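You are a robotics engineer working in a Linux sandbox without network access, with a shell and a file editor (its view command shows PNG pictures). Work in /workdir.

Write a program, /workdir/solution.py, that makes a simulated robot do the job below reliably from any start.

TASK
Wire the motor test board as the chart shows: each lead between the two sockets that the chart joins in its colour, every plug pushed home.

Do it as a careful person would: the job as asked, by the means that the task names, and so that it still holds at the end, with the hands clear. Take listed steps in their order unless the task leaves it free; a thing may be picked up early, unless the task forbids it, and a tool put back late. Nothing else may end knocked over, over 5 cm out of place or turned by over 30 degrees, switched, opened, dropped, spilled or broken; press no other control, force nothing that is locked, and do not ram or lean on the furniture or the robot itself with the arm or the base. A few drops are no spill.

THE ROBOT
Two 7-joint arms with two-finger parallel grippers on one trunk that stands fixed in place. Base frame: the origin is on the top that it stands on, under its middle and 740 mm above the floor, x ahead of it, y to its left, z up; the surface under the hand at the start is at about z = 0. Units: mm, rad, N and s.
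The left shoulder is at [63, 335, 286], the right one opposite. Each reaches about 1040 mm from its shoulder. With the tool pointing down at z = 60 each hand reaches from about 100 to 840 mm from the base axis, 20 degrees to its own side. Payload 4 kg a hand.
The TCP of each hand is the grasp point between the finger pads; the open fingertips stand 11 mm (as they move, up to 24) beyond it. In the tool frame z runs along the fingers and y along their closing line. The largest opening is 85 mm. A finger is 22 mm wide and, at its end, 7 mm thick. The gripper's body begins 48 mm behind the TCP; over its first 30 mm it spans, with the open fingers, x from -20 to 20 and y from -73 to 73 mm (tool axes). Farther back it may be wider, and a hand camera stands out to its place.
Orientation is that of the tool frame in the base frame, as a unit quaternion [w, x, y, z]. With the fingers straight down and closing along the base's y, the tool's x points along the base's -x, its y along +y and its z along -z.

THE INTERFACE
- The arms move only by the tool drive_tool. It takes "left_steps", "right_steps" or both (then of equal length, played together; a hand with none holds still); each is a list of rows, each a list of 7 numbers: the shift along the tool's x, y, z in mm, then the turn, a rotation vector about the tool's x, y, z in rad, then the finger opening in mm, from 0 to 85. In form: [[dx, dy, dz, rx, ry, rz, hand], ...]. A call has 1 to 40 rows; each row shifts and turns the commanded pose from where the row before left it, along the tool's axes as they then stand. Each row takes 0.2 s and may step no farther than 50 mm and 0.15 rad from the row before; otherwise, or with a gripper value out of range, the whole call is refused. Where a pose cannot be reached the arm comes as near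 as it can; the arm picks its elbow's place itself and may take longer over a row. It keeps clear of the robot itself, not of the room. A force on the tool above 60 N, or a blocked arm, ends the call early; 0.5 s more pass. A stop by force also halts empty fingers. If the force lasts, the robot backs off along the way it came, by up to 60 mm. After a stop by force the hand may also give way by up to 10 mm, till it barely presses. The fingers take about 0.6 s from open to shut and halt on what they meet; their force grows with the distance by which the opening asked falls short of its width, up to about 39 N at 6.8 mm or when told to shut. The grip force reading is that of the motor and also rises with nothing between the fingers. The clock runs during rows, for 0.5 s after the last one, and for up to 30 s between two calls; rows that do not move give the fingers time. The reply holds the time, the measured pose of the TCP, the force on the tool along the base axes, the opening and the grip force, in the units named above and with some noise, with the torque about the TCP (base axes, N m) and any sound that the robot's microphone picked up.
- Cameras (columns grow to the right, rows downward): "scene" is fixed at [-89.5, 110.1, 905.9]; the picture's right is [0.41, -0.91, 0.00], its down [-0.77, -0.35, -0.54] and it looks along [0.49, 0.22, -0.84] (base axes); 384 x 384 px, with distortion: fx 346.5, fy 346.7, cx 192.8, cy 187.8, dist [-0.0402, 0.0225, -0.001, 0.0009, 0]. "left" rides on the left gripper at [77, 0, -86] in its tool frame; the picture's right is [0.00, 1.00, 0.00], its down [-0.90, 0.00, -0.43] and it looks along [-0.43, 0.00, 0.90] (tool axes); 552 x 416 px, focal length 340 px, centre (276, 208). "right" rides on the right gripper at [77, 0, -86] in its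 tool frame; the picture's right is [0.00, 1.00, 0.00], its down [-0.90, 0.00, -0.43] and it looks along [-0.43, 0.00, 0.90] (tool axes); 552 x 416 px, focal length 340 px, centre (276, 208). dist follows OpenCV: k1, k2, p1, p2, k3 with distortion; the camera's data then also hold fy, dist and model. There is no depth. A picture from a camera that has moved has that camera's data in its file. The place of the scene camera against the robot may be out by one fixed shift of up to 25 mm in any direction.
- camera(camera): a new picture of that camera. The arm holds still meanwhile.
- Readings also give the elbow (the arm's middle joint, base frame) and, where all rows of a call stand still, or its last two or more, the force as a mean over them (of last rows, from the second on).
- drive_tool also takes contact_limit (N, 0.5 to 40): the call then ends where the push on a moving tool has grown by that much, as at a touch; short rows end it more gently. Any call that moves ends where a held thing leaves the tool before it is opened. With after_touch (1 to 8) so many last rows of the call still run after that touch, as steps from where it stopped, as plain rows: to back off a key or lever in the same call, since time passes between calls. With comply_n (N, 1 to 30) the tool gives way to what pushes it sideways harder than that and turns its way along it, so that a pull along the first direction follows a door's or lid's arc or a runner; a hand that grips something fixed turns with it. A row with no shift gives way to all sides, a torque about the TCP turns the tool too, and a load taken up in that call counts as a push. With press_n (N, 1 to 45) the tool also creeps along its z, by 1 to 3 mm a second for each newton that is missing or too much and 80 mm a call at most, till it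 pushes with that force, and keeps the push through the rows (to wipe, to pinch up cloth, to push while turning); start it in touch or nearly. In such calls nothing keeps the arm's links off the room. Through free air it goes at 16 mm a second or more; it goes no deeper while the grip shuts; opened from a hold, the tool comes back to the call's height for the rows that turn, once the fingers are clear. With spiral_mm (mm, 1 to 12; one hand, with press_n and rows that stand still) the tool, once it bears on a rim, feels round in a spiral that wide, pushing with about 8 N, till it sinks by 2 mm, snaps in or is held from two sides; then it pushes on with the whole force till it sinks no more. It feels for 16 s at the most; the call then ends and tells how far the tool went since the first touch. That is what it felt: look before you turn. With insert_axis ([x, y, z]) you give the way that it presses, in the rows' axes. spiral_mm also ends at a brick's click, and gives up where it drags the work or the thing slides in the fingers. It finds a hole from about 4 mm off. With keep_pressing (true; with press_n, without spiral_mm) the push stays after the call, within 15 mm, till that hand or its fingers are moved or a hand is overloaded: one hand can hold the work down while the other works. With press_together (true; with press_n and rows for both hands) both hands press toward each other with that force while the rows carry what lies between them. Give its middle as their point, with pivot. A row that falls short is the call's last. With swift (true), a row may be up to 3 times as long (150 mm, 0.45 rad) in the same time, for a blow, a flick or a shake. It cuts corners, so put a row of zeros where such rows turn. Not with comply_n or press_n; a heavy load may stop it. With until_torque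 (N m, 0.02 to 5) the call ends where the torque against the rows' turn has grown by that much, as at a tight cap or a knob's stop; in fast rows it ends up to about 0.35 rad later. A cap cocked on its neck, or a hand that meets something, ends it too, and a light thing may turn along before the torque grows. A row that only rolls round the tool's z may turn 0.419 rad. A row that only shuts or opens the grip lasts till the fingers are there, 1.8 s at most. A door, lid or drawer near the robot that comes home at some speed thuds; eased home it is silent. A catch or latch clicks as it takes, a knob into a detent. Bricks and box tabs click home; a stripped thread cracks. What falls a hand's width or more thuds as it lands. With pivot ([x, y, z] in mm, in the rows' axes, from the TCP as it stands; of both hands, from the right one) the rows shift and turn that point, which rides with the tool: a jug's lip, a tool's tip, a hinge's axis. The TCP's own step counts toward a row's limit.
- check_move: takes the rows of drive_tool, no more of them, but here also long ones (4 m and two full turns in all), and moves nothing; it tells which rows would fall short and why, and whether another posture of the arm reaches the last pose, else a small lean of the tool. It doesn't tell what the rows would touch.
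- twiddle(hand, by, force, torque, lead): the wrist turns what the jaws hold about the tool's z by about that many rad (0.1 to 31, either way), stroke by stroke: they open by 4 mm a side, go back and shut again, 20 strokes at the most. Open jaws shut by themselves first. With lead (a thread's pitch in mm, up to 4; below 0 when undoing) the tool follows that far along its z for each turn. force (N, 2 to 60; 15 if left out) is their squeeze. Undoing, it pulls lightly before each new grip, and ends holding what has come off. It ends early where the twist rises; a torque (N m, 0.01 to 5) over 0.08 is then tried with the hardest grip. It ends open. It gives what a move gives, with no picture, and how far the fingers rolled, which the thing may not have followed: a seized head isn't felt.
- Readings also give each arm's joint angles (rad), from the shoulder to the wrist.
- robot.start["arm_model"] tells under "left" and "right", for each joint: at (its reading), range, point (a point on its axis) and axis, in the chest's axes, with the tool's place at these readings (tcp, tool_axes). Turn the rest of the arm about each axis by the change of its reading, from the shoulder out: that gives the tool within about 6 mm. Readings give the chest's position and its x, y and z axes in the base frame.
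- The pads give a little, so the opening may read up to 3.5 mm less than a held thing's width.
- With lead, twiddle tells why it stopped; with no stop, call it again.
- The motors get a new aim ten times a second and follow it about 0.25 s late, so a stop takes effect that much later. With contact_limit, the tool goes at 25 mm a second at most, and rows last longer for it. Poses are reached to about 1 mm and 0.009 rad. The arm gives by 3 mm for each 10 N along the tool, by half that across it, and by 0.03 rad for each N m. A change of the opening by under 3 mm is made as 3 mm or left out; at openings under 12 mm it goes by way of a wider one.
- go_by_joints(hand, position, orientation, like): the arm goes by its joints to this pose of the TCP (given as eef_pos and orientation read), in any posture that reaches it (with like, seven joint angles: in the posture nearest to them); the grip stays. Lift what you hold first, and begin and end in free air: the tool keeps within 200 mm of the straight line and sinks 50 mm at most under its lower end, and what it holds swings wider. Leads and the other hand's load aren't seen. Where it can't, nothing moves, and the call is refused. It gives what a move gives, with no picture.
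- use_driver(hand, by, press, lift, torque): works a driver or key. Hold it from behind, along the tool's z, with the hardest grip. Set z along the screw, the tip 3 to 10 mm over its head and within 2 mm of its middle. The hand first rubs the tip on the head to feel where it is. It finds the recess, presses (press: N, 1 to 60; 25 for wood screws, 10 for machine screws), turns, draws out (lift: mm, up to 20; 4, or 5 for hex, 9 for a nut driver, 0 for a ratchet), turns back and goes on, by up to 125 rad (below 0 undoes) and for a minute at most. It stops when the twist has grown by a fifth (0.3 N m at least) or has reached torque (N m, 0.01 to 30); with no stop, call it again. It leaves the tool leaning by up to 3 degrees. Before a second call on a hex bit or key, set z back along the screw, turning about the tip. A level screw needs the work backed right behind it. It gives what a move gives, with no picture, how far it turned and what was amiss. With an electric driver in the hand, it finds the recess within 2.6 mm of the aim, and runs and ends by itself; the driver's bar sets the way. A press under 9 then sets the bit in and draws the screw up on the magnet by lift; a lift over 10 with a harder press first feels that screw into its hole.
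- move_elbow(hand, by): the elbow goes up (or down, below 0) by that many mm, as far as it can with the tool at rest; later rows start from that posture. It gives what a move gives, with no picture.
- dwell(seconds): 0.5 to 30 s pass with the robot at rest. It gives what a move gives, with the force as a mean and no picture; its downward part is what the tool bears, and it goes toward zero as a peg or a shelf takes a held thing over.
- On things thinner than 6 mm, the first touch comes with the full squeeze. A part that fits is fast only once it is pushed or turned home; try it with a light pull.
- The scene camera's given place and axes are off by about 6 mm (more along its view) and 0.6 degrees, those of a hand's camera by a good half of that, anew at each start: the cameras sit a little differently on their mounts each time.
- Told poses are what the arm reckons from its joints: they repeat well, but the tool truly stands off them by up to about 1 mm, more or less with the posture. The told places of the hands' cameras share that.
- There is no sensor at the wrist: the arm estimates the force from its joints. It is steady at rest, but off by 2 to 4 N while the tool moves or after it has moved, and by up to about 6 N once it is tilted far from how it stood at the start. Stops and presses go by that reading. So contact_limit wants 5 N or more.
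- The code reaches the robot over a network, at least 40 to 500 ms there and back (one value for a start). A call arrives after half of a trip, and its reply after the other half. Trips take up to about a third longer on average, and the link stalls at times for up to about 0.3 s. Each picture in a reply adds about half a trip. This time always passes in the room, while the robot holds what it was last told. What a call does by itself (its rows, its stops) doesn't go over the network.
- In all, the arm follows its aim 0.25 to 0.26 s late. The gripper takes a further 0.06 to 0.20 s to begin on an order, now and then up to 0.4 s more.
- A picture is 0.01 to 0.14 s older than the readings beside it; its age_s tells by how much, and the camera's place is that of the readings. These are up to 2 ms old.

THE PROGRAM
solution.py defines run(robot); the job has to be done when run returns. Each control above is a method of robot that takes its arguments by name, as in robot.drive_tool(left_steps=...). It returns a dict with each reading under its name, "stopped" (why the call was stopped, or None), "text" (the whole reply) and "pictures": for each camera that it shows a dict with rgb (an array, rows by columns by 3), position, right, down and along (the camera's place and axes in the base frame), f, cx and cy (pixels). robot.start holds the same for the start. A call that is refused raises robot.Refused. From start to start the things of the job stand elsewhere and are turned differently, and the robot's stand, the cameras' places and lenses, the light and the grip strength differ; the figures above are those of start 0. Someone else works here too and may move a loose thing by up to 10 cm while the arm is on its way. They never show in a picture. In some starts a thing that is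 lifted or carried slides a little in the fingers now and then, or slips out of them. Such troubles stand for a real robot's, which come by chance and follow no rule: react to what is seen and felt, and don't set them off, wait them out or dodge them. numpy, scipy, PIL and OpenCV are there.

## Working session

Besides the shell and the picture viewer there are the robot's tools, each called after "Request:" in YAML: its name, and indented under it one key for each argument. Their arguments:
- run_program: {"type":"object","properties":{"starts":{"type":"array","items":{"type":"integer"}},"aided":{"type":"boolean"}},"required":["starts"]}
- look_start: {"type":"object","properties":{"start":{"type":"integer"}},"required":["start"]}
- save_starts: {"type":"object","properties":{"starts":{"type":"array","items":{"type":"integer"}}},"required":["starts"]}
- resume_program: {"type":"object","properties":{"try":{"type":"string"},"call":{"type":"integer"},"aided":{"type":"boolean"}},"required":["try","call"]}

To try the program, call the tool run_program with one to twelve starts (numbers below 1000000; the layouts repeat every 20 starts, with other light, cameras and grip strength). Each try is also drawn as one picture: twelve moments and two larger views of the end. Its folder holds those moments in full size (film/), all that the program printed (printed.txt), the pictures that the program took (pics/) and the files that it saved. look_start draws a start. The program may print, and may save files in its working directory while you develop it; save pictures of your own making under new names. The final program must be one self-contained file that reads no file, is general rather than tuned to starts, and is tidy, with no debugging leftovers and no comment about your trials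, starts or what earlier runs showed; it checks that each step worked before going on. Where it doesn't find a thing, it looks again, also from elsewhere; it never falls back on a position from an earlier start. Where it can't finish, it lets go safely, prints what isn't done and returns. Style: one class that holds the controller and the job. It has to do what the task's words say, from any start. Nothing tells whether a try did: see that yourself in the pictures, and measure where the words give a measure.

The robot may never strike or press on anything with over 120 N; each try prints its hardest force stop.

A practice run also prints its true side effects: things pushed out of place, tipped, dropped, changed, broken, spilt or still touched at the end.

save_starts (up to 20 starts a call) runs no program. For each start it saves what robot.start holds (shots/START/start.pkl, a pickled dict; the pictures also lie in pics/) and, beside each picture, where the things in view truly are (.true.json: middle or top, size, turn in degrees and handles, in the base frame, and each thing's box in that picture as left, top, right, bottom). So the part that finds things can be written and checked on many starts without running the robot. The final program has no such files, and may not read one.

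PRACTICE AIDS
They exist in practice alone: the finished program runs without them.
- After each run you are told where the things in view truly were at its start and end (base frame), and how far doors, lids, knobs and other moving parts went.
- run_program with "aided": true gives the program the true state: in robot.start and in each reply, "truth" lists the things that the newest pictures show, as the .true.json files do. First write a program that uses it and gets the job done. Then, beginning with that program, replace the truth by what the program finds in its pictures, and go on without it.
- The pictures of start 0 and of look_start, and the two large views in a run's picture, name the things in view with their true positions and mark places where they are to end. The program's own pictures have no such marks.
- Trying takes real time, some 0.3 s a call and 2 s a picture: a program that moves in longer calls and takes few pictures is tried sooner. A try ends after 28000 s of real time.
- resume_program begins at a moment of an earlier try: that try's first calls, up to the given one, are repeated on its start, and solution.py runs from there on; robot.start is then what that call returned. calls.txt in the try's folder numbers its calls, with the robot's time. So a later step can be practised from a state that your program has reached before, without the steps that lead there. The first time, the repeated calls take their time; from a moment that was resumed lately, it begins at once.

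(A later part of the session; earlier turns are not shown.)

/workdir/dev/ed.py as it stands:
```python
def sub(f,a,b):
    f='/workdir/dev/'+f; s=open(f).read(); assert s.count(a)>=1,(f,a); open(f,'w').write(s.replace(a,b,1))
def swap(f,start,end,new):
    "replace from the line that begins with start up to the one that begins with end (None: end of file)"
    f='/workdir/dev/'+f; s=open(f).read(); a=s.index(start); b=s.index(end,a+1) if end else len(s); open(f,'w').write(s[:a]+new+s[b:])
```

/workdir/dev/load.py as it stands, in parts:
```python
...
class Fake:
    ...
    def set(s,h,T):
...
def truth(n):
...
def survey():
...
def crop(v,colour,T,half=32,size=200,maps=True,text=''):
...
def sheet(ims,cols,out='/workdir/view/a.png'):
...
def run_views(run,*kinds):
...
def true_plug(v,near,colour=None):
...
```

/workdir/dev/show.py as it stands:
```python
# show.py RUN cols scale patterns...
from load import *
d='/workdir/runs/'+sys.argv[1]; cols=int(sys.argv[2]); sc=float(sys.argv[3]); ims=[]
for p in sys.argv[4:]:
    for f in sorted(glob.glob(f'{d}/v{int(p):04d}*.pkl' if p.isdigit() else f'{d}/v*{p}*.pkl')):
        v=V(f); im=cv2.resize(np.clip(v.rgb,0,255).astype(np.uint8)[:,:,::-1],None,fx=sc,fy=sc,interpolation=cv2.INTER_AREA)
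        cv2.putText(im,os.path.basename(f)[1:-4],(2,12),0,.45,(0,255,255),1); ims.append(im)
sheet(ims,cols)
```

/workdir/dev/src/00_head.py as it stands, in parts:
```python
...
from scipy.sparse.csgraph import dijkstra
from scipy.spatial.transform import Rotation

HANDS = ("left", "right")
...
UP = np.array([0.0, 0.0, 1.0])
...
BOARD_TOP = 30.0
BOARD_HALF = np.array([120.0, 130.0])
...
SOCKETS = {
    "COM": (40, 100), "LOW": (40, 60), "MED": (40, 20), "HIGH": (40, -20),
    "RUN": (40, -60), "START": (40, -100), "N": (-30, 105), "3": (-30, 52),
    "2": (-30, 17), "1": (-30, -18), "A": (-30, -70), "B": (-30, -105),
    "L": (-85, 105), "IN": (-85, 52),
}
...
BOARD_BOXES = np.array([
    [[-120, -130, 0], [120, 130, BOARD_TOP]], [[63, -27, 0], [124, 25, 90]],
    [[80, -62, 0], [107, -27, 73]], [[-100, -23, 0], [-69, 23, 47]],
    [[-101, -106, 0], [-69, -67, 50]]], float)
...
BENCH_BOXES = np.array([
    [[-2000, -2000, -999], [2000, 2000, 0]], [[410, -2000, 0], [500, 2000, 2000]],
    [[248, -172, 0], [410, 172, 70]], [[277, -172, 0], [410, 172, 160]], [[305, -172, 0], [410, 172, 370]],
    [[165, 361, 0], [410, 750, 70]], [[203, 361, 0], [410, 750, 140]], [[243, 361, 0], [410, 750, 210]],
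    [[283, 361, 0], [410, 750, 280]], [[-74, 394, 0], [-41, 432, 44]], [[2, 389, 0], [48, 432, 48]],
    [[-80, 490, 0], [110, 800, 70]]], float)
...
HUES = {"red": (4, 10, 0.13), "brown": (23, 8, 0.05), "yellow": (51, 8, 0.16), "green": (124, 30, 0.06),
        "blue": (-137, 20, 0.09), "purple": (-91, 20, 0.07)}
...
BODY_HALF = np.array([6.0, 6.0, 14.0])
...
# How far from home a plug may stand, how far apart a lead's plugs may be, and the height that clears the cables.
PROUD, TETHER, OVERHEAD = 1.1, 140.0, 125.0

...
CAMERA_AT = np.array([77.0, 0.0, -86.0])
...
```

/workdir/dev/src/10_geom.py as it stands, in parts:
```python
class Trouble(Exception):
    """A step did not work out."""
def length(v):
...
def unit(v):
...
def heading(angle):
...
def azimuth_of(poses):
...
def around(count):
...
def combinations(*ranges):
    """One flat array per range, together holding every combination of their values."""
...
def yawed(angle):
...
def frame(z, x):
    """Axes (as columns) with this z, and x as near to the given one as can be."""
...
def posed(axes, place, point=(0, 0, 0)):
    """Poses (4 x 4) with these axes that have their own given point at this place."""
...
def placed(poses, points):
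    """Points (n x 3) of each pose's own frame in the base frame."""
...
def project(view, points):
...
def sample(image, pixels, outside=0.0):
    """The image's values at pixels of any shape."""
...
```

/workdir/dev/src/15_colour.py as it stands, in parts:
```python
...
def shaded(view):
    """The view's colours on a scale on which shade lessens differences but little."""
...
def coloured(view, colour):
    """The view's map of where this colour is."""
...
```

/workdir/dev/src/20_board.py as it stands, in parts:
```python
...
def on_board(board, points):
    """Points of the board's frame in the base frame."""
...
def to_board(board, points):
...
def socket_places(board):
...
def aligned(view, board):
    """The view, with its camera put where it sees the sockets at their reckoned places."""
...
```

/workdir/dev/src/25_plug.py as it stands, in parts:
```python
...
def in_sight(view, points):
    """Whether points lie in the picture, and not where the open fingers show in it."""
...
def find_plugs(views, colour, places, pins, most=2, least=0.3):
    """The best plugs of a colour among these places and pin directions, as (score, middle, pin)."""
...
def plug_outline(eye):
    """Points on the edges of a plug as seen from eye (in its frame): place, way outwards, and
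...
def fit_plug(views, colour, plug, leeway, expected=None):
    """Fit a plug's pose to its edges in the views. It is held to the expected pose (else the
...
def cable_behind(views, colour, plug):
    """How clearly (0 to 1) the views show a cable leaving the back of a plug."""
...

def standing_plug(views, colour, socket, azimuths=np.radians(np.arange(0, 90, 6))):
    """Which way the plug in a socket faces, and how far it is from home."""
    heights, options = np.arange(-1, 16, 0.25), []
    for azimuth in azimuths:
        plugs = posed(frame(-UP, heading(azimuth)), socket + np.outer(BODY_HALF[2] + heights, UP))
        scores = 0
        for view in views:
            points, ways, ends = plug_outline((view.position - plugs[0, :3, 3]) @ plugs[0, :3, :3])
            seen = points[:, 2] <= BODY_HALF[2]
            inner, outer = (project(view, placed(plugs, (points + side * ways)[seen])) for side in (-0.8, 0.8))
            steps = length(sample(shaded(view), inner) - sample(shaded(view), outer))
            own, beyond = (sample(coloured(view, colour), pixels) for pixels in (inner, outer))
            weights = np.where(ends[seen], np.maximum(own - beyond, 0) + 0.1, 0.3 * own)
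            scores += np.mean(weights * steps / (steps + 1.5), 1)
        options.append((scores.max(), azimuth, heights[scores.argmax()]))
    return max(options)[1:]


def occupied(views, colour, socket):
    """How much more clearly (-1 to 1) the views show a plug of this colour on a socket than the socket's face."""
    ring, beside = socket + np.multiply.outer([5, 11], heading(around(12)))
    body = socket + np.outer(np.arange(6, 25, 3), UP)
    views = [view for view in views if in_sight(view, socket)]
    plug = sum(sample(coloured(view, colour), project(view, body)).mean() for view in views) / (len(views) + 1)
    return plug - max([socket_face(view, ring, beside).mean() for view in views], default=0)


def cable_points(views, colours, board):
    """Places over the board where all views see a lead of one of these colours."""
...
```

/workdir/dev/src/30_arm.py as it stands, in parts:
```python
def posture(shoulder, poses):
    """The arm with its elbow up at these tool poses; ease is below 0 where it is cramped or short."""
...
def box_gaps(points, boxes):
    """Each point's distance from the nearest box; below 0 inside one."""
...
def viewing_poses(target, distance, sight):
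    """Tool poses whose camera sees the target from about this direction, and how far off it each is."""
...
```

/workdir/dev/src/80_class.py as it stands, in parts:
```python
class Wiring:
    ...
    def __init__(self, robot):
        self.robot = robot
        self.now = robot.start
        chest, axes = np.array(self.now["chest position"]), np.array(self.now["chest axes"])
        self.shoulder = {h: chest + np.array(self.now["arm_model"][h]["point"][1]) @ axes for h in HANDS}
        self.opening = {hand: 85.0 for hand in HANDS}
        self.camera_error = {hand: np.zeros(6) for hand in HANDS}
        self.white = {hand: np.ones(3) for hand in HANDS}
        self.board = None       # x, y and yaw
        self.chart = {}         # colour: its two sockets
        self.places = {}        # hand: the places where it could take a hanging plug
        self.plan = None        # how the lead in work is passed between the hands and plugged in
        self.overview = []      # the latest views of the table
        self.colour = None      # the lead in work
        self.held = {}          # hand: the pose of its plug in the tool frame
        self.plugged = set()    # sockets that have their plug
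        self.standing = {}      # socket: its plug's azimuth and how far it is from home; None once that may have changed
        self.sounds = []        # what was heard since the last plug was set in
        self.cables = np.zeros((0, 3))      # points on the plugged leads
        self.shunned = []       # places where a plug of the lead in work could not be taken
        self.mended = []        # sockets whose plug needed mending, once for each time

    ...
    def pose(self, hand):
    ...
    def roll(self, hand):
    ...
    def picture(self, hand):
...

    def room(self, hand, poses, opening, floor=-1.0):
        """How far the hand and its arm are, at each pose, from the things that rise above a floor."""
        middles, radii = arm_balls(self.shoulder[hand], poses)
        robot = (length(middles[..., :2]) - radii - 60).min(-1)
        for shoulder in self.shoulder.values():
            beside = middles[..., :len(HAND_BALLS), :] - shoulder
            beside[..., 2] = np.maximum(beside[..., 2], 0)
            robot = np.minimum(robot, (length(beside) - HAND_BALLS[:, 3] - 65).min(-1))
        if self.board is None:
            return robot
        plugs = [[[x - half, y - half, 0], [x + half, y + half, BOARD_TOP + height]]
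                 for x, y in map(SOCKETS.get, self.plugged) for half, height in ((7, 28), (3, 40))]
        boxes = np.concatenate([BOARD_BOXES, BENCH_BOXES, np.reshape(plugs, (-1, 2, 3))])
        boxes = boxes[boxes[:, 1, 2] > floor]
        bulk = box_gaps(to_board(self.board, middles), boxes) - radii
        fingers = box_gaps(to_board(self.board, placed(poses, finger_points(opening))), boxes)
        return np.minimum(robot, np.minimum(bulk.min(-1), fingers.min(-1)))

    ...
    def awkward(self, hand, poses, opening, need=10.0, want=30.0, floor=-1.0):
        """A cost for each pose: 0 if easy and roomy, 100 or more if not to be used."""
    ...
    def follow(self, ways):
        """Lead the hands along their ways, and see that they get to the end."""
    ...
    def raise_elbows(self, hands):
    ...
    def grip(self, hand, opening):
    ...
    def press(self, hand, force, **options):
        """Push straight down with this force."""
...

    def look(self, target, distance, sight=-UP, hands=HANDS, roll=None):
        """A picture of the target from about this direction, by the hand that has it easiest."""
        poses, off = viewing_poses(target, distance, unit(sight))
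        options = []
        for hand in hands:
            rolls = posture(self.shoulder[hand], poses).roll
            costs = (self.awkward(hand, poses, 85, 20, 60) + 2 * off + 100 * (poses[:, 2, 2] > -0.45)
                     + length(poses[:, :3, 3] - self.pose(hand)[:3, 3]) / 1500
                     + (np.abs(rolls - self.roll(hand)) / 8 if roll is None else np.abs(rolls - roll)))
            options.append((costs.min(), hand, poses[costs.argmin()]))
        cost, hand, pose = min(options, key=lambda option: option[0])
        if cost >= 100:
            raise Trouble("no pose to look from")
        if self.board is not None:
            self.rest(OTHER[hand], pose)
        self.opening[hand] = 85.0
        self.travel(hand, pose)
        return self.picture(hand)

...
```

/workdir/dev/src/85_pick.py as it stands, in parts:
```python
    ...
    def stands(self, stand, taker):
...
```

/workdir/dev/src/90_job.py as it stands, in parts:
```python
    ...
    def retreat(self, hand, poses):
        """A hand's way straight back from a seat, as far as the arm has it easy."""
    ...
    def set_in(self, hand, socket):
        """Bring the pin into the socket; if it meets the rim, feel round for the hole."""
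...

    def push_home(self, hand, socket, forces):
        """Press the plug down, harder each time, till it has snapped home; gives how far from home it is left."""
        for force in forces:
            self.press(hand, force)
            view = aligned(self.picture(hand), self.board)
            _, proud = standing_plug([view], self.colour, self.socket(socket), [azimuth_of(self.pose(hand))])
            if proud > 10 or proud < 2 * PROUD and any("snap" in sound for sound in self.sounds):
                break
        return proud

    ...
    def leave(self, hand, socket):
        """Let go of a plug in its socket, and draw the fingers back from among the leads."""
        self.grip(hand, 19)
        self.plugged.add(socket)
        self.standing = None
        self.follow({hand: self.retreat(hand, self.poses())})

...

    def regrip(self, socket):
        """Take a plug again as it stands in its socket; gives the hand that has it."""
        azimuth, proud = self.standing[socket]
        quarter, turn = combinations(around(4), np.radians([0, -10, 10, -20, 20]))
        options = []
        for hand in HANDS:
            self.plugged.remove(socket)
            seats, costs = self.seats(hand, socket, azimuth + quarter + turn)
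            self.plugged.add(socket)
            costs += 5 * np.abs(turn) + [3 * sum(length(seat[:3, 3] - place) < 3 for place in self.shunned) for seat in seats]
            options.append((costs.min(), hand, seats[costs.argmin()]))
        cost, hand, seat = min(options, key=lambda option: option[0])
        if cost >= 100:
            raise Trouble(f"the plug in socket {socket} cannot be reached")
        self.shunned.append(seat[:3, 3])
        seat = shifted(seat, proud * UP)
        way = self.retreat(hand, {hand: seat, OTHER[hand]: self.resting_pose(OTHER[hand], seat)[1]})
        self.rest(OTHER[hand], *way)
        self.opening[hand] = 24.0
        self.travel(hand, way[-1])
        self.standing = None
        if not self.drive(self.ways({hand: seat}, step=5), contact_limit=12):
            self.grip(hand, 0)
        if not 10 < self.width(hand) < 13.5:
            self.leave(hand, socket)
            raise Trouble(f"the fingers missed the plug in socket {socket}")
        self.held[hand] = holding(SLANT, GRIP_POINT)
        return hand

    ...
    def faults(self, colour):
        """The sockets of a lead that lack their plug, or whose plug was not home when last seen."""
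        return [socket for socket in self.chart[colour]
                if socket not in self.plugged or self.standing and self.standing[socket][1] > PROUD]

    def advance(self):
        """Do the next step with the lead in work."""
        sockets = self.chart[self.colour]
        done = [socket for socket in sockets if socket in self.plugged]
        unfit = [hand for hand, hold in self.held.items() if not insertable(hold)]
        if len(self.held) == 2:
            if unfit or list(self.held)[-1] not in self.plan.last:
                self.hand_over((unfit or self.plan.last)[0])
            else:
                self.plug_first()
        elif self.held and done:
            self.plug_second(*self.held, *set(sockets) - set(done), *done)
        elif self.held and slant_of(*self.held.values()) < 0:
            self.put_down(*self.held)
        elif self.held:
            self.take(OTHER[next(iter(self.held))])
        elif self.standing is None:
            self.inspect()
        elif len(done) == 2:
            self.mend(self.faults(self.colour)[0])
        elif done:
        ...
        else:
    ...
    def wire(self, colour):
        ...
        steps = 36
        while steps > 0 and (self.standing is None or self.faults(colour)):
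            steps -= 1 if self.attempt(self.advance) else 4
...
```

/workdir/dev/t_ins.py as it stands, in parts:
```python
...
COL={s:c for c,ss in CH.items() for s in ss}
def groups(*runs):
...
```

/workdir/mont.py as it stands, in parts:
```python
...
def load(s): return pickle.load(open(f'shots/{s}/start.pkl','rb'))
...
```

```bash
cd /workdir/dev; export OMP_NUM_THREADS=1; python - <<'E'
from ed import *
swap('src/25_plug.py','def standing_plug','def occupied','''def standing_plug(views, colour, socket, azimuths=np.radians(np.arange(0, 90, 6))):
    """Which way the plug in a socket faces, and how far it is from home."""
    heights, options = np.arange(-1, 16, 0.25), []
    for azimuth in azimuths:
        plugs = posed(frame(-UP, heading(azimuth)), socket + np.outer(BODY_HALF[2] + heights, UP))
        sides, levels = np.zeros((2, len(heights)))
        for view in (view for view in views if in_sight(view, socket + np.outer([0, 32], UP)).all()):
            points, ways, ends = plug_outline((view.position - plugs[0, :3, 3]) @ plugs[0, :3, :3])
            inner, outer, far = (project(view, placed(plugs, points + side * ways)) for side in (-0.8, 0.8, 1.8))
            steps = length(sample(shaded(view), inner) - sample(shaded(view), outer))
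            own, beyond = (sample(coloured(view, colour), pixels) for pixels in (inner, far))
            if colour == "white":
                weights = own * (1 - np.max([sample(coloured(view, other), pixels)
                                             for other in set(HUES) - {"brown"} for pixels in (inner, outer)], 0))
            else:
                weights = np.where(ends, np.maximum(own - beyond, 0) + 0.1, 0.3 * own)
            scores = weights * steps / (steps + 3) * (points[:, 2] <= BODY_HALF[2]) / len(points)
            sides += scores.sum(1)
            levels += scores @ (np.abs(ways[:, 2]) + 0.1) * (1 - heights / 60)
        options.append((levels.max() + sides[levels.argmax()], azimuth, heights[levels.argmax()]))
    return max(options)[1:]


''')
E
cat > t_ins5.py <<'E'
from t_ins import *
def cases(*runs):
  for run,vs in groups(*runs):
    vs=[aligned(v,v.board) for v in vs]; b=vs[0].board
    for s in SOCKETS:
        if s in vs[0].plugged: yield run,vs,s,on_board(b,[*SOCKETS[s],BOARD_TOP])
runs=sys.argv[1:]
R={True:[],False:[]}; A={True:[],False:[]}
for run,vs,s,p in cases(*runs):
    az,h=standing_plug(vs,COL[s],p); R[COL[s]=='white'].append(h)
    t=true_plug(vs[-1],p,COL[s])
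    if t and length(t['centre']-p)<20: A[COL[s]=='white'].append(abs((np.degrees(az)-t['yaw']+45)%90-45))
    if h>1: print(run,vs[0].call,s,h,t and t['centre'])
for w in R: print(w,len(R[w]),np.percentile(R[w],[0,50,90,100]),'az',np.percentile(A[w],[50,90,100]))
for run in runs:
    o=[]
    for v in run_views(run,'push_home'):
        v=aligned(v,v.board); T=v.pose[v.hand]@v.held[v.hand]; ps=socket_places(v.board); p=ps[length(ps-T[:3,3]).argmin()]
        t=true_plug(v,p)
        o.append(f"{v.colour[0]}{standing_plug([v],v.colour,p,[azimuth_of(v.pose[v.hand])])[1]}"+(f"({t['centre'][2]-41:.0f})" if t and length(t['centre']-p)<30 and t['centre'][2]!=41 else ''))
    print(run,*o)
E
time python t_ins5.py 015_start3 015_start16 015_start7 015_start15
```

```text
True 28 [-0.75 -0.25  0.75  1.  ] az [2.5 3.  9. ]
False 188 [-1.   -0.75 -0.17  0.75] az [ 5.  9. 12.]
015_start3 r0.5(1) r-0.25 y-0.25 y-0.25 p-0.25 p0.25 w1.25(1) w0.5 g-0.5 g0.0 b-1.0 b-0.25 b0.0 b-1.0 b0.25
015_start16 r3.75(4) r0.0 r0.0 y0.25 y0.0 p0.25 p3.25 p-0.25 w0.5 w0.5 g0.25 g0.0 b-0.25 b-0.25 b-0.25 b0.0 b0.5 b-0.25 b0.0
015_start7 r0.0 r0.0(1) y0.0 y-0.25 p-0.25 p-0.5
015_start15 r0.0 r-0.25 y0.0 y1.25(1) p0.0 p-0.75
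real	0m29.945s
user	0m27.290s
sys	0m1.124s
```

```bash
cd /workdir/dev; export OMP_NUM_THREADS=1; python - <<'E'
from ed import *
sub('src/00_head.py','from scipy.spatial.transform','from scipy.spatial import KDTree\nfrom scipy.spatial.transform')
sub('src/00_head.py','PROUD, TETHER, OVERHEAD = 1.1,','PROUD, TETHER, OVERHEAD = 1.5,')
sub('src/80_class.py',"""        self.standing = {}      # socket: its plug's azimuth and how far it is from home; None once that may have changed
""","""        self.standing = {}      # socket: its plug's azimuth and how far it is from home, when last seen
        self.inspected = True   # whether the board was looked over since anything on it may have changed
""")
sub('src/80_class.py','''    def room(self, hand, poses, opening, floor=-1.0):
''','''    def boxes(self):
        """All that stands on and round the board, as boxes in its frame."""
        plugs = [[[x - half, y - half, 0], [x + half, y + half, BOARD_TOP + height]]
                 for x, y in map(SOCKETS.get, self.plugged) for half, height in ((7, 28), (3, 40))]
        return np.concatenate([BOARD_BOXES, BENCH_BOXES, np.reshape(plugs, (-1, 2, 3))])

    def room(self, hand, poses, opening, floor=-1.0):
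''')
sub('src/80_class.py','''        plugs = [[[x - half, y - half, 0], [x + half, y + half, BOARD_TOP + height]]
                 for x, y in map(SOCKETS.get, self.plugged) for half, height in ((7, 28), (3, 40))]
        boxes = np.concatenate([BOARD_BOXES, BENCH_BOXES, np.reshape(plugs, (-1, 2, 3))])
        boxes = boxes[''','''        boxes = self.boxes()
        boxes = boxes[''')
swap('src/80_class.py','    def look(self','        cost, hand, pose = min(options','''    def look(self, target, distance, sight=-UP, hands=HANDS, roll=None, hiding=None):
        """A picture of the target from about this direction, by the hand that has it easiest;
        roll is wanted of its last joint, and hiding(camera places) is a cost for what is in the way."""
        poses, off = viewing_poses(target, distance, unit(sight))
        common = 2 * off + 100 * (poses[:, 2, 2] > -0.45) + (hiding(placed(poses, CAMERA_AT[None])) if hiding else 0)
        options = []
        for hand in hands:
            rolls = posture(self.shoulder[hand], poses).roll
            costs = (common + self.awkward(hand, poses, 85, 20, 60) + length(poses[:, :3, 3] - self.pose(hand)[:3, 3]) / 1500
                     + (np.abs(rolls - self.roll(hand)) / 8 if roll is None else np.abs(rolls - roll)))
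            options.append((costs.min(), hand, poses[costs.argmin()]))
''')
swap('src/90_job.py','    def push_home','    def regrip','''    def see_plug(self, hand, socket, turns=(0,)):
        """Which way the plug between the fingers faces, and how far it is from home."""
        view = aligned(self.picture(hand), self.board)
        return standing_plug([view], self.colour, self.socket(socket), azimuth_of(self.pose(hand)) + np.radians(turns))

    def push_home(self, hand, socket, forces):
        """Press the plug down, harder each time, till it has snapped home; gives how far from home it is left."""
        for force in forces:
            self.press(hand, force)
            _, proud = self.see_plug(hand, socket)
            if proud > 10 or proud < PROUD and any("snap" in sound for sound in self.sounds):
                break
        return proud

    def insert(self, hand, socket):
        """Set the plug into the socket beside it, push it home and let go."""
        self.raise_elbows([hand])
        self.set_in(hand, socket)
        if self.push_home(hand, socket, (26, 35, 44)) > 10:
            raise Trouble(f"the {self.colour} plug has not found socket {socket}")
        self.leave(hand, socket)

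    def leave(self, hand, socket):
        """Let go of a plug in its socket, see how it stays, and draw the fingers back from among the leads."""
        self.grip(hand, 19)
        self.plugged.add(socket)
        self.inspected = False
        self.standing[socket] = self.see_plug(hand, socket, np.arange(-36, 37, 6))
        self.follow({hand: self.retreat(hand, self.poses())})

    # Checking and mending

    def inspect(self):
        """Look the board over: see where the cables run and how each plug stands. What seems amiss gets a closer look."""
        views = [aligned(self.look(on_board(self.board, [-5, -35 * aside, 50]), 285, yawed(self.board[2]) @ [ahead, aside, -1]), self.board)
                 for ahead, aside in ((0.25, 0.7), (0.75, 0), (0.25, -0.7))]
        begun = [colour for colour in self.chart if colour == self.colour or self.plugged & set(self.chart[colour])]
        self.cables = cable_points(views, [colour for colour in begun if colour != "white"], self.board)
        for colour in begun:
            for socket in self.chart[colour]:
                before = self.state(socket)
                self.judge(views, colour, socket)
                if self.state(socket) != before or before == "proud":
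                    self.judge(self.closer_views(socket), colour, socket)
        self.inspected = True

    def state(self, socket):
        return "empty" if socket not in self.plugged else "proud" if self.standing[socket][1] > PROUD else "home"

    def judge(self, views, colour, socket):
        """Note whether a socket has its plug, and how that stands. One that was seen home after mending stays so."""
        if occupied(views, colour, self.socket(socket)) < (-0.05 if socket in self.plugged else 0.3):
            self.plugged.discard(socket)
        elif socket not in self.mended or self.state(socket) != "home":
            self.plugged.add(socket)
            self.standing[socket] = standing_plug(views, colour, self.socket(socket))

    def closer_views(self, socket):
        """Two slanting views of a socket, past whatever stands round it."""
        place, cables = self.socket(socket), KDTree(self.cables)

        def hiding(eyes):
            sights = unit(eyes - place)
            lines = place + np.multiply.outer([0, 14, 28], UP)[:, None, None] + sights * np.arange(24, 160, 4)[:, None]
            blocked = (cables.query(lines)[0] < 6) | (box_gaps(to_board(self.board, lines), self.boxes()) < 2)
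            return 4 * blocked.any(-1).mean(0) + 15 * np.maximum(sights[:, 0, 2] - 0.8, 0)

        return [aligned(self.look(place + 15 * UP, 260, yawed(self.board[2]) @ [0.6, aside, -1], hiding=hiding), self.board)
                for aside in (-0.6, 0.6)]

''')
s=open('src/90_job.py').read()
s=s.replace('self.standing = None','self.inspected = False').replace('elif self.standing is None:','elif not self.inspected:').replace('(self.standing is None or','(not self.inspected or')
s=s.replace('''        return [socket for socket in self.chart[colour]
                if socket not in self.plugged or self.standing and self.standing[socket][1] > PROUD]''','''        return [socket for socket in self.chart[colour] if self.state(socket) != "home"]''')
open('src/90_job.py','w').write(s)
E
grep -n "standing" src/9*.py src/85*; python brief.py 015_start7 263 280; grep -n "^26[3-9]\|^27[0-6]" ../runs/015_start7/log.txt | cut -c1-170
```

```text
src/90_job.py:173:        return standing_plug([view], self.colour, self.socket(socket), azimuth_of(self.pose(hand)) + np.radians(turns))
src/90_job.py:197:        self.standing[socket] = self.see_plug(hand, socket, np.arange(-36, 37, 6))
src/90_job.py:217:        return "empty" if socket not in self.plugged else "proud" if self.standing[socket][1] > PROUD else "home"
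src/90_job.py:225:            self.standing[socket] = standing_plug(views, colour, self.socket(socket))
src/90_job.py:242:        azimuth, proud = self.standing[socket]
 HIGH:-1.0 3:-1.0 MED:-1.0 2:-0.5 RUN:-1.0 B:-1.0 428
== 263 white [] !! TROUBLE no free way for the left hand
== 265 white [] !! TROUBLE no free way for the left hand
== 275 white []
383:263 pic v0263_inspect_l
387:264 t=580  travel<pick l=15 | [ 560.7 -209.2  177.9] F[-1.6  0.8  0.3] w85.1
388:265 pic v0265_pick_l
391:266 t=587  travel<look l=9 | [ 264.9 -196.9  313.8] F[ 0.1  1.4 -1.1] w85.1
392:267 pic v0267_survey_l
393:268 t=589  travel<look l=5 | [ 427.5 -199.3  314.6] F[-1.3  0.6  1.4] w85.1
394:269 pic v0269_survey_l
395:270 t=594  travel<look l=15 | [406.5 271.8 315.3] F[-0.3 -0.8  1.1] w85.1
396:271 pic v0271_survey_l
397:272 t=596  travel<look l=5 | [254.2 289.  315.7] F[ 0.5  0.2 -0.7] w85.1
398:273 pic v0273_survey_l
399:274 t=606  travel<pick l=18 | [ 562.4 -207.7  179.4] F[-1.3  0.7  0.6] w85.1
400:275 pic v0275_pick_l
403:276 t=612  travel<look l=9 | [ 265.7 -196.4  314.9] F[-0.4 -0.3 -1.5] w85.1
```

```bash
cd /workdir/dev; export OMP_NUM_THREADS=1; python show.py 015_start15 3 1 '_survey_' ; ls ../runs/015_start15 | grep -E "v03[0-9][0-9]" | tr '\n' ' '; python - <<'E'
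from load import *
vs=[v for v in run_views('015_start15','survey','pick') if v.call>=305]
sheet([np.clip(v.rgb,0,255).astype(np.uint8)[:,:,::-1] for v in vs[:6]],3)
print([v.name[-20:] for v in vs[:6]])
E
```

```text
v0302_inspect_r.pkl v0305_inspect_l.pkl v0308_survey_r.pkl v0310_survey_r.pkl v0313_survey_l.pkl v0315_survey_l.pkl v0318_pick_r.pkl v0320_pick_r.pkl v0322_survey_r.pkl v0324_survey_r.pkl v0327_survey_l.pkl v0329_survey_l.pkl v0332_pick_r.pkl v0334_survey_r.pkl v0336_survey_r.pkl v0340_survey_l.pkl v0342_survey_l.pkl v0346_pick_r.pkl v0348_pick_r.pkl v0354_survey_r.pkl v0356_survey_r.pkl v0359_survey_l.pkl v0361_survey_l.pkl v0365_pick_r.pkl v0367_survey_r.pkl v0369_survey_r.pkl v0372_survey_l.pkl v0374_survey_l.pkl v0378_pick_r.pkl v0380_pick_r.pkl v0382_survey_r.pkl v0384_survey_r.pkl v0387_survey_l.pkl v0389_survey_l.pkl v0393_pick_r.pkl v0395_pick_r.pkl ['5/v0308_survey_r.pkl', '5/v0310_survey_r.pkl', '5/v0313_survey_l.pkl', '5/v0315_survey_l.pkl', 't15/v0318_pick_r.pkl', 't15/v0320_pick_r.pkl']
```

View /workdir/view/a.png

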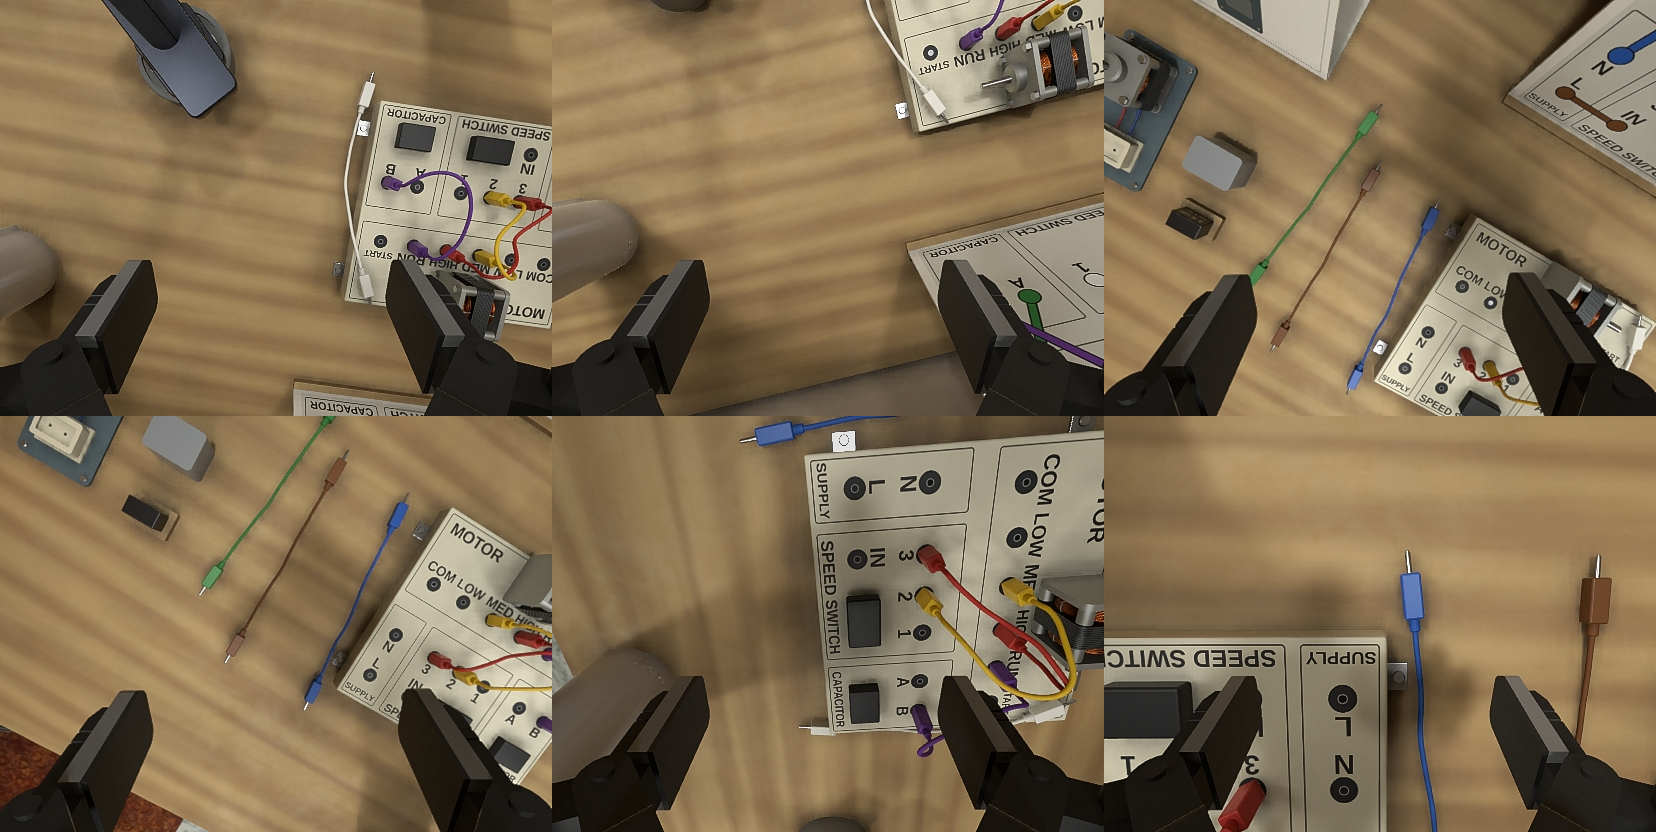

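```bash
cd /workdir/dev; export OMP_NUM_THREADS=1; cat > t_wh.py <<'E'
from load import *
def sets():
    for n,b,vs in survey():
        yield f's{n}',b,[v for v in vs if 'top' in v.name],[c for k,c,t in truth(n) if k=='white']
    for run in ('014_start1','014_start3','015_start15','015_start7','015_start3','015_start16'):
        vs=run_views(run,'survey')
        for i in list(range(0,len(vs)-3,4))[:3]:
            g=vs[i:i+4]
            yield f'{run[2:]}:{g[0].call}',g[0].board,g,[np.array(t['centre']) for v in g for t in v.truth or [] if t['name']=='white plug']
    for run in ('015_start15','015_start7','015_start3','015_start16'):
        for v in run_views(run,'pick'):
            if v.colour=='white': yield f'{run[2:]}:p{v.call}',v.board,[v],[np.array(t['centre']) for t in v.truth or [] if t['name']=='white plug']
if __name__=='__main__':
  out=[]
  for name,b,views,T in sets():
    low,high=(-380,-520),(330,520); colour='white'; board=b
    x, y, z = combinations(np.arange(low[0], high[0], 2.5), np.arange(low[1], high[1], 2.5), [8.0, BOARD_TOP + 8])
    places = np.column_stack([x, y, z]); raised = np.all(np.abs(places[:, :2]) < BOARD_HALF + 3, 1)
    free = box_gaps(places, np.concatenate([BOARD_BOXES[1:], BENCH_BOXES[1:]])) > 2
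    places = on_board(board, places[free & (raised == (z > BOARD_TOP))])
    for score, middle, pin in find_plugs(views, colour, places, heading(around(32)), most=6, least=0.4):
        seeing = [view for view in views if in_sight(view, middle)]
        plug, support = fit_plug(seeing, colour, posed(frame(pin, UP), middle - 2 * UP), [2, 4, 4, 0.3, 0.04, 0.03])
        cab=cable_behind(seeing, colour, plug)
        true=any(length(t-plug[:3,3])<15 for t in T)
        out.append((name,seeing,plug,score,support,cab,true))
  pickle.dump([(n,[{**vars(v),'maps':{},'rgb':v.rgb.astype(np.uint8)} for v in s],*r) for n,s,*r in out if r[1]+r[2]+.4*r[3]>1.05 or r[-1]],open('/tmp/wh.pkl','wb'))
E
time python t_wh.py; cat > t_wh2.py <<'E'
from load import *
D=pickle.load(open('/tmp/wh.pkl','rb')); ims=[]
for n,s,plug,score,support,cab,true in sorted(D,key=lambda d:(d[-1],-d[3]-d[4]-.4*d[5])):
    vs=[SimpleNamespace(**{**v,'rgb':v['rgb'].astype(np.float32)}) for v in s]
    y,z=combinations([-3,0,3],np.arange(-10,11,2.)); top=plug[:3,3]+6*UP+np.outer(z,plug[:3,2])+np.outer(y,np.cross(UP,plug[:3,2]))
    c=np.mean([sample(v.rgb/v.white,project(v,top)).mean(0) for v in vs],0)
    m=score+support+.4*cab
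    if true and m>1.55 and plug[2,3]<20: print(f'T{m:.1f}/{c[2]/c[1]:.2f}',end=' '); continue
    print(); print(n,true,f'{m:.2f} = {score:.2f} {support:.2f} {cab:.2f} z{plug[2,3]:.0f} n{len(vs)} b/g {c[2]/c[1]:.2f} g{c[1]:.0f}',end=' ')
    ims.append(crop(vs[0],'white',plug,half=45,size=130,maps=False,text=f'{int(true)} {m:.2f}'))
sheet(ims,12)
E
python t_wh2.py
```

```text
5_start15:p365 False 1.51 = 0.86 0.29 0.91 z37 n1 b/g 0.93 g156 
5_start15:p378 False 1.47 = 0.89 0.24 0.85 z36 n1 b/g 0.92 g147 
5_start15:p346 False 1.43 = 0.97 0.31 0.40 z36 n1 b/g 0.93 g171 
5_start15:p393 False 1.43 = 0.93 0.28 0.57 z36 n1 b/g 0.93 g145 
5_start15:p318 False 1.42 = 0.84 0.25 0.82 z36 n1 b/g 0.93 g140 
5_start15:p320 False 1.42 = 0.88 0.17 0.94 z37 n1 b/g 0.94 g135 
5_start15:p318 False 1.41 = 0.82 0.26 0.83 z7 n1 b/g 0.94 g156 
5_start15:p380 False 1.39 = 0.77 0.26 0.89 z35 n1 b/g 0.94 g186 
5_start15:p365 False 1.39 = 0.82 0.23 0.85 z6 n1 b/g 0.92 g150 
5_start15:p395 False 1.38 = 0.96 0.19 0.58 z37 n1 b/g 0.95 g161 
5_start15:p348 False 1.38 = 0.94 0.19 0.63 z34 n1 b/g 0.94 g173 
5_start15:p332 False 1.38 = 0.83 0.27 0.68 z37 n1 b/g 0.94 g153 
5_start15:p395 False 1.37 = 0.76 0.28 0.83 z5 n1 b/g 0.91 g122 
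5_start15:p395 False 1.37 = 0.75 0.25 0.92 z35 n1 b/g 0.94 g197 
5_start15:p346 False 1.36 = 0.75 0.27 0.86 z36 n1 b/g 0.95 g180 
5_start15:p395 False 1.35 = 0.75 0.22 0.93 z36 n1 b/g 0.89 g141 
5_start15:p395 False 1.33 = 0.75 0.21 0.93 z6 n1 b/g 0.90 g146 
s15 False 1.33 = 0.64 0.32 0.92 z6 n1 b/g 1.03 g74 
s16 False 1.33 = 0.72 0.39 0.56 z36 n1 b/g 0.95 g207 
5_start16:p302 False 1.33 = 0.88 0.29 0.40 z36 n1 b/g 0.94 g207 
5_start15:308 False 1.33 = 0.63 0.32 0.94 z6 n1 b/g 1.03 g82 
s33 False 1.32 = 0.73 0.36 0.60 z36 n1 b/g 1.01 g230 
5_start7:29 False 1.32 = 0.68 0.37 0.68 z36 n1 b/g 0.94 g243 
5_start15:p380 False 1.30 = 0.90 0.18 0.57 z36 n1 b/g 0.95 g150 
5_start7:267 False 1.30 = 0.66 0.38 0.66 z36 n1 b/g 0.93 g222 
5_start15:322 False 1.30 = 0.67 0.30 0.85 z36 n1 b/g 0.93 g144 
5_start15:p380 False 1.30 = 0.73 0.22 0.89 z36 n1 b/g 0.89 g135 
5_start15:p380 False 1.29 = 0.70 0.28 0.77 z5 n1 b/g 0.91 g115 
5_start15:p346 False 1.29 = 0.94 0.09 0.64 z36 n1 b/g 0.93 g161 
5_start15:308 False 1.29 = 0.69 0.28 0.78 z36 n1 b/g 0.93 g141 
5_start16:29 False 1.28 = 0.69 0.39 0.52 z36 n1 b/g 0.94 g190 
5_start15:p332 False 1.28 = 0.76 0.24 0.70 z7 n1 b/g 0.93 g160 
s25 False 1.27 = 0.64 0.36 0.67 z36 n1 b/g 0.93 g205 
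5_start15:p318 False 1.27 = 0.83 0.25 0.47 z37 n1 b/g 0.92 g132 
5_start15:p380 False 1.27 = 0.77 0.18 0.80 z36 n1 b/g 0.98 g104 
s7 False 1.27 = 0.69 0.34 0.61 z36 n1 b/g 0.95 g212 
4_start1:363 False 1.27 = 0.65 0.30 0.79 z36 n1 b/g 0.93 g193 
s4 False 1.27 = 0.65 0.36 0.63 z36 n1 b/g 0.93 g191 
5_start3:p288 False 1.26 = 0.87 0.12 0.67 z36 n1 b/g 0.99 g228 
s15 False 1.26 = 0.67 0.22 0.92 z36 n2 b/g 0.89 g130 
5_start15:322 False 1.26 = 0.63 0.33 0.73 z6 n1 b/g 1.04 g78 
5_start15:p365 False 1.25 = 0.88 0.22 0.38 z37 n1 b/g 0.91 g142 
5_start15:p320 False 1.25 = 0.72 0.22 0.77 z36 n1 b/g 0.94 g153 
4_start3:27 False 1.25 = 0.70 0.27 0.68 z36 n1 b/g 0.93 g216 
5_start15:322 False 1.24 = 0.67 0.21 0.92 z35 n2 b/g 0.89 g146 
5_start15:p346 False 1.24 = 0.87 0.16 0.54 z36 n1 b/g 0.93 g160 
5_start15:p365 False 1.24 = 0.81 0.18 0.61 z36 n1 b/g 0.90 g147 
5_start7:277 False 1.24 = 0.64 0.37 0.57 z36 n1 b/g 0.93 g225 
5_start15:322 False 1.24 = 0.64 0.33 0.66 z6 n1 b/g 1.03 g85 
5_start15:p380 False 1.24 = 0.69 0.23 0.79 z6 n1 b/g 0.90 g138 
5_start15:308 False 1.24 = 0.65 0.22 0.93 z35 n2 b/g 0.89 g139 
5_start15:p320 False 1.24 = 0.59 0.35 0.74 z36 n1 b/g 0.89 g111 
5_start15:p395 False 1.23 = 0.73 0.15 0.89 z36 n1 b/g 0.91 g78 
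s7 False 1.23 = 0.64 0.37 0.55 z36 n1 b/g 0.94 g224 
5_start16:29 False 1.23 = 0.67 0.22 0.83 z31 n2 b/g 0.94 g211 
s4 False 1.22 = 0.65 0.34 0.58 z36 n1 b/g 0.93 g192 
5_start3:p290 False 1.22 = 0.72 0.10 1.00 z6 n1 b/g 0.91 g130 
5_start7:p275 False 1.22 = 0.63 0.23 0.88 z6 n1 b/g 0.83 g156 
s15 False 1.21 = 0.61 0.33 0.67 z6 n1 b/g 1.03 g66 
5_start15:p346 False 1.21 = 0.76 0.17 0.71 z36 n1 b/g 0.93 g169 
s16 False 1.21 = 0.67 0.27 0.67 z36 n1 b/g 0.92 g137 
5_start15:308 False 1.21 = 0.64 0.24 0.83 z31 n2 b/g 0.90 g153 
5_start15:308 False 1.20 = 0.64 0.22 0.86 z36 n1 b/g 0.93 g171 
5_start16:p302 False 1.20 = 0.74 0.26 0.51 z36 n1 b/g 0.94 g207 
5_start7:29 False 1.20 = 0.67 0.34 0.48 z36 n1 b/g 0.94 g211 
s0 False 1.19 = 0.66 0.25 0.72 z32 n2 b/g 0.91 g186 
4_start1:352 False 1.19 = 0.65 0.20 0.85 z36 n2 b/g 0.89 g165 
5_start7:267 False 1.19 = 0.65 0.24 0.77 z36 n1 b/g 0.92 g148 
5_start15:322 False 1.19 = 0.63 0.22 0.86 z36 n1 b/g 0.93 g177 
5_start3:p288 False 1.19 = 0.75 0.15 0.74 z36 n1 b/g 0.95 g232 
5_start16:p302 False 1.19 = 0.60 0.27 0.81 z6 n1 b/g 0.91 g111 
5_start7:p265 False 1.19 = 0.63 0.20 0.88 z6 n1 b/g 0.83 g151 
5_start7:277 False 1.19 = 0.64 0.23 0.78 z36 n1 b/g 0.92 g151 
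5_start7:p305 False 1.19 = 0.64 0.20 0.85 z6 n1 b/g 0.84 g153 
s4 False 1.18 = 0.66 0.33 0.47 z36 n1 b/g 0.94 g199 
5_start15:28 False 1.18 = 0.62 0.24 0.79 z6 n1 b/g 1.03 g83 
5_start15:p378 False 1.18 = 0.77 0.27 0.34 z36 n1 b/g 0.93 g167 
5_start15:p320 False 1.17 = 0.71 0.25 0.54 z36 n1 b/g 0.86 g115 
5_start15:p332 False 1.17 = 0.80 0.06 0.78 z36 n1 b/g 0.90 g99 
4_start1:26 False 1.17 = 0.64 0.25 0.71 z32 n2 b/g 0.90 g149 
5_start7:267 False 1.16 = 0.67 0.32 0.43 z36 n1 b/g 0.94 g200 
5_start15:p348 False 1.16 = 0.70 0.23 0.58 z36 n1 b/g 0.93 g142 
5_start7:p295 False 1.16 = 0.62 0.20 0.86 z6 n1 b/g 0.84 g164 
s7 False 1.16 = 0.68 0.15 0.80 z36 n1 b/g 0.94 g222 
4_start3:27 False 1.16 = 0.68 0.25 0.59 z36 n1 b/g 0.92 g202 
5_start15:p348 False 1.16 = 0.78 0.19 0.48 z37 n1 b/g 0.93 g143 
4_start1:26 False 1.15 = 0.67 0.27 0.52 z35 n2 b/g 0.91 g144 
5_start15:p318 False 1.15 = 0.73 0.24 0.46 z36 n1 b/g 0.92 g147 
5_start7:277 False 1.15 = 0.67 0.32 0.40 z36 n1 b/g 0.94 g210 
5_start15:p332 False 1.15 = 0.79 0.17 0.48 z37 n1 b/g 0.93 g161 
4_start1:363 False 1.15 = 0.63 0.17 0.88 z36 n1 b/g 0.93 g216 
5_start3:p290 False 1.15 = 0.81 0.15 0.48 z6 n1 b/g 0.94 g158 
5_start15:p378 False 1.15 = 0.80 0.24 0.27 z36 n1 b/g 1.06 g68 
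5_start15:p332 False 1.15 = 0.78 0.05 0.78 z36 n1 b/g 0.91 g107 
4_start1:363 False 1.14 = 0.65 0.28 0.53 z35 n2 b/g 0.91 g151 
5_start15:p318 False 1.14 = 0.80 0.05 0.73 z36 n1 b/g 0.91 g106 
4_start1:26 False 1.14 = 0.67 0.19 0.71 z36 n1 b/g 0.92 g202 
5_start15:p365 False 1.13 = 0.79 0.04 0.78 z36 n1 b/g 0.91 g118 
5_start15:p393 False 1.13 = 0.74 0.25 0.32 z36 n1 b/g 0.93 g170 
5_start15:p393 False 1.13 = 0.82 0.25 0.14 z37 n1 b/g 1.05 g65 
4_start1:352 False 1.13 = 0.67 0.15 0.78 z36 n2 b/g 0.93 g163 
5_start7:p315 False 1.13 = 0.65 0.15 0.81 z6 n1 b/g 0.82 g148 
5_start3:28 False 1.12 = 0.68 0.17 0.67 z6 n1 b/g 0.94 g214 
s2 False 1.12 = 0.63 0.18 0.79 z6 n1 b/g 1.04 g84 
s12 False 1.12 = 0.68 0.25 0.48 z35 n2 b/g 0.92 g194 
5_start7:p285 False 1.11 = 0.58 0.20 0.83 z6 n1 b/g 0.82 g138 
5_start3:p288 False 1.11 = 0.74 0.04 0.83 z36 n1 b/g 0.87 g187 
s19 False 1.11 = 0.73 0.16 0.54 z36 n1 b/g 0.93 g224 
5_start15:p332 False 1.11 = 0.76 0.23 0.29 z5 n1 b/g 0.98 g122 
5_start15:p318 False 1.10 = 0.72 0.19 0.49 z35 n1 b/g 0.93 g153 
s25 False 1.10 = 0.65 0.30 0.40 z36 n1 b/g 0.93 g223 
5_start3:p290 False 1.10 = 0.93 0.09 0.20 z36 n1 b/g 0.97 g224 
5_start15:p378 False 1.09 = 0.76 0.23 0.26 z36 n1 b/g 1.05 g63 
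5_start7:29 False 1.09 = 0.61 0.18 0.76 z35 n2 b/g 0.92 g192 
5_start16:29 False 1.09 = 0.73 0.19 0.40 z36 n1 b/g 0.94 g213 
4_start1:352 False 1.06 = 0.64 0.22 0.51 z36 n2 b/g 0.90 g146 
5_start15:p365 False 1.06 = 0.79 0.19 0.19 z37 n1 b/g 0.89 g127 
5_start7:p275 False 1.06 = 0.42 0.28 0.90 z6 n1 b/g 0.85 g154 
s7 False 1.06 = 0.68 0.20 0.45 z35 n2 b/g 0.97 g111 T2.1/0.99 T2.1/1.00 T2.0/0.99 T2.0/0.99 T2.0/0.99 T2.0/0.99 T2.0/0.99 T1.9/0.99 T1.9/1.02 T1.9/0.96 T1.9/1.00 T1.9/0.99 T1.9/0.99 T1.9/0.99 T1.8/0.99 T1.8/0.99 T1.8/1.00 T1.8/0.99 T1.8/1.00 T1.8/0.98 T1.8/0.99 T1.8/0.99 T1.8/0.98 T1.8/1.02 T1.8/1.01 T1.8/1.02 T1.7/0.99 T1.7/0.99 T1.7/0.99 T1.7/0.99 T1.7/1.01 T1.7/0.99 T1.7/1.01 T1.7/1.00 T1.7/1.03 T1.7/1.02 T1.7/0.97 T1.7/1.02 T1.7/1.02 T1.7/1.02 T1.7/1.01 T1.7/1.02 T1.7/1.01 T1.6/1.01 T1.6/0.99 T1.6/0.99 T1.6/0.99 
s7 True 1.50 = 0.73 0.38 1.00 z6 n2 b/g 0.99 g208 
s19 True 1.31 = 0.81 0.42 0.20 z6 n2 b/g 1.00 g219 
5_start15:p378 True 1.26 = 0.76 0.22 0.69 z36 n1 b/g 1.00 g205 
5_start15:p393 True 1.25 = 0.77 0.22 0.66 z36 n1 b/g 1.00 g209 
5_start15:28 True 1.20 = 0.65 0.21 0.84 z35 n2 b/g 1.00 g208 
5_start15:p348 True 1.15 = 0.68 0.22 0.61 z36 n1 b/g 0.93 g135 
real	1m36.464s
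user	1m26.288s
sys	0m8.921s
```

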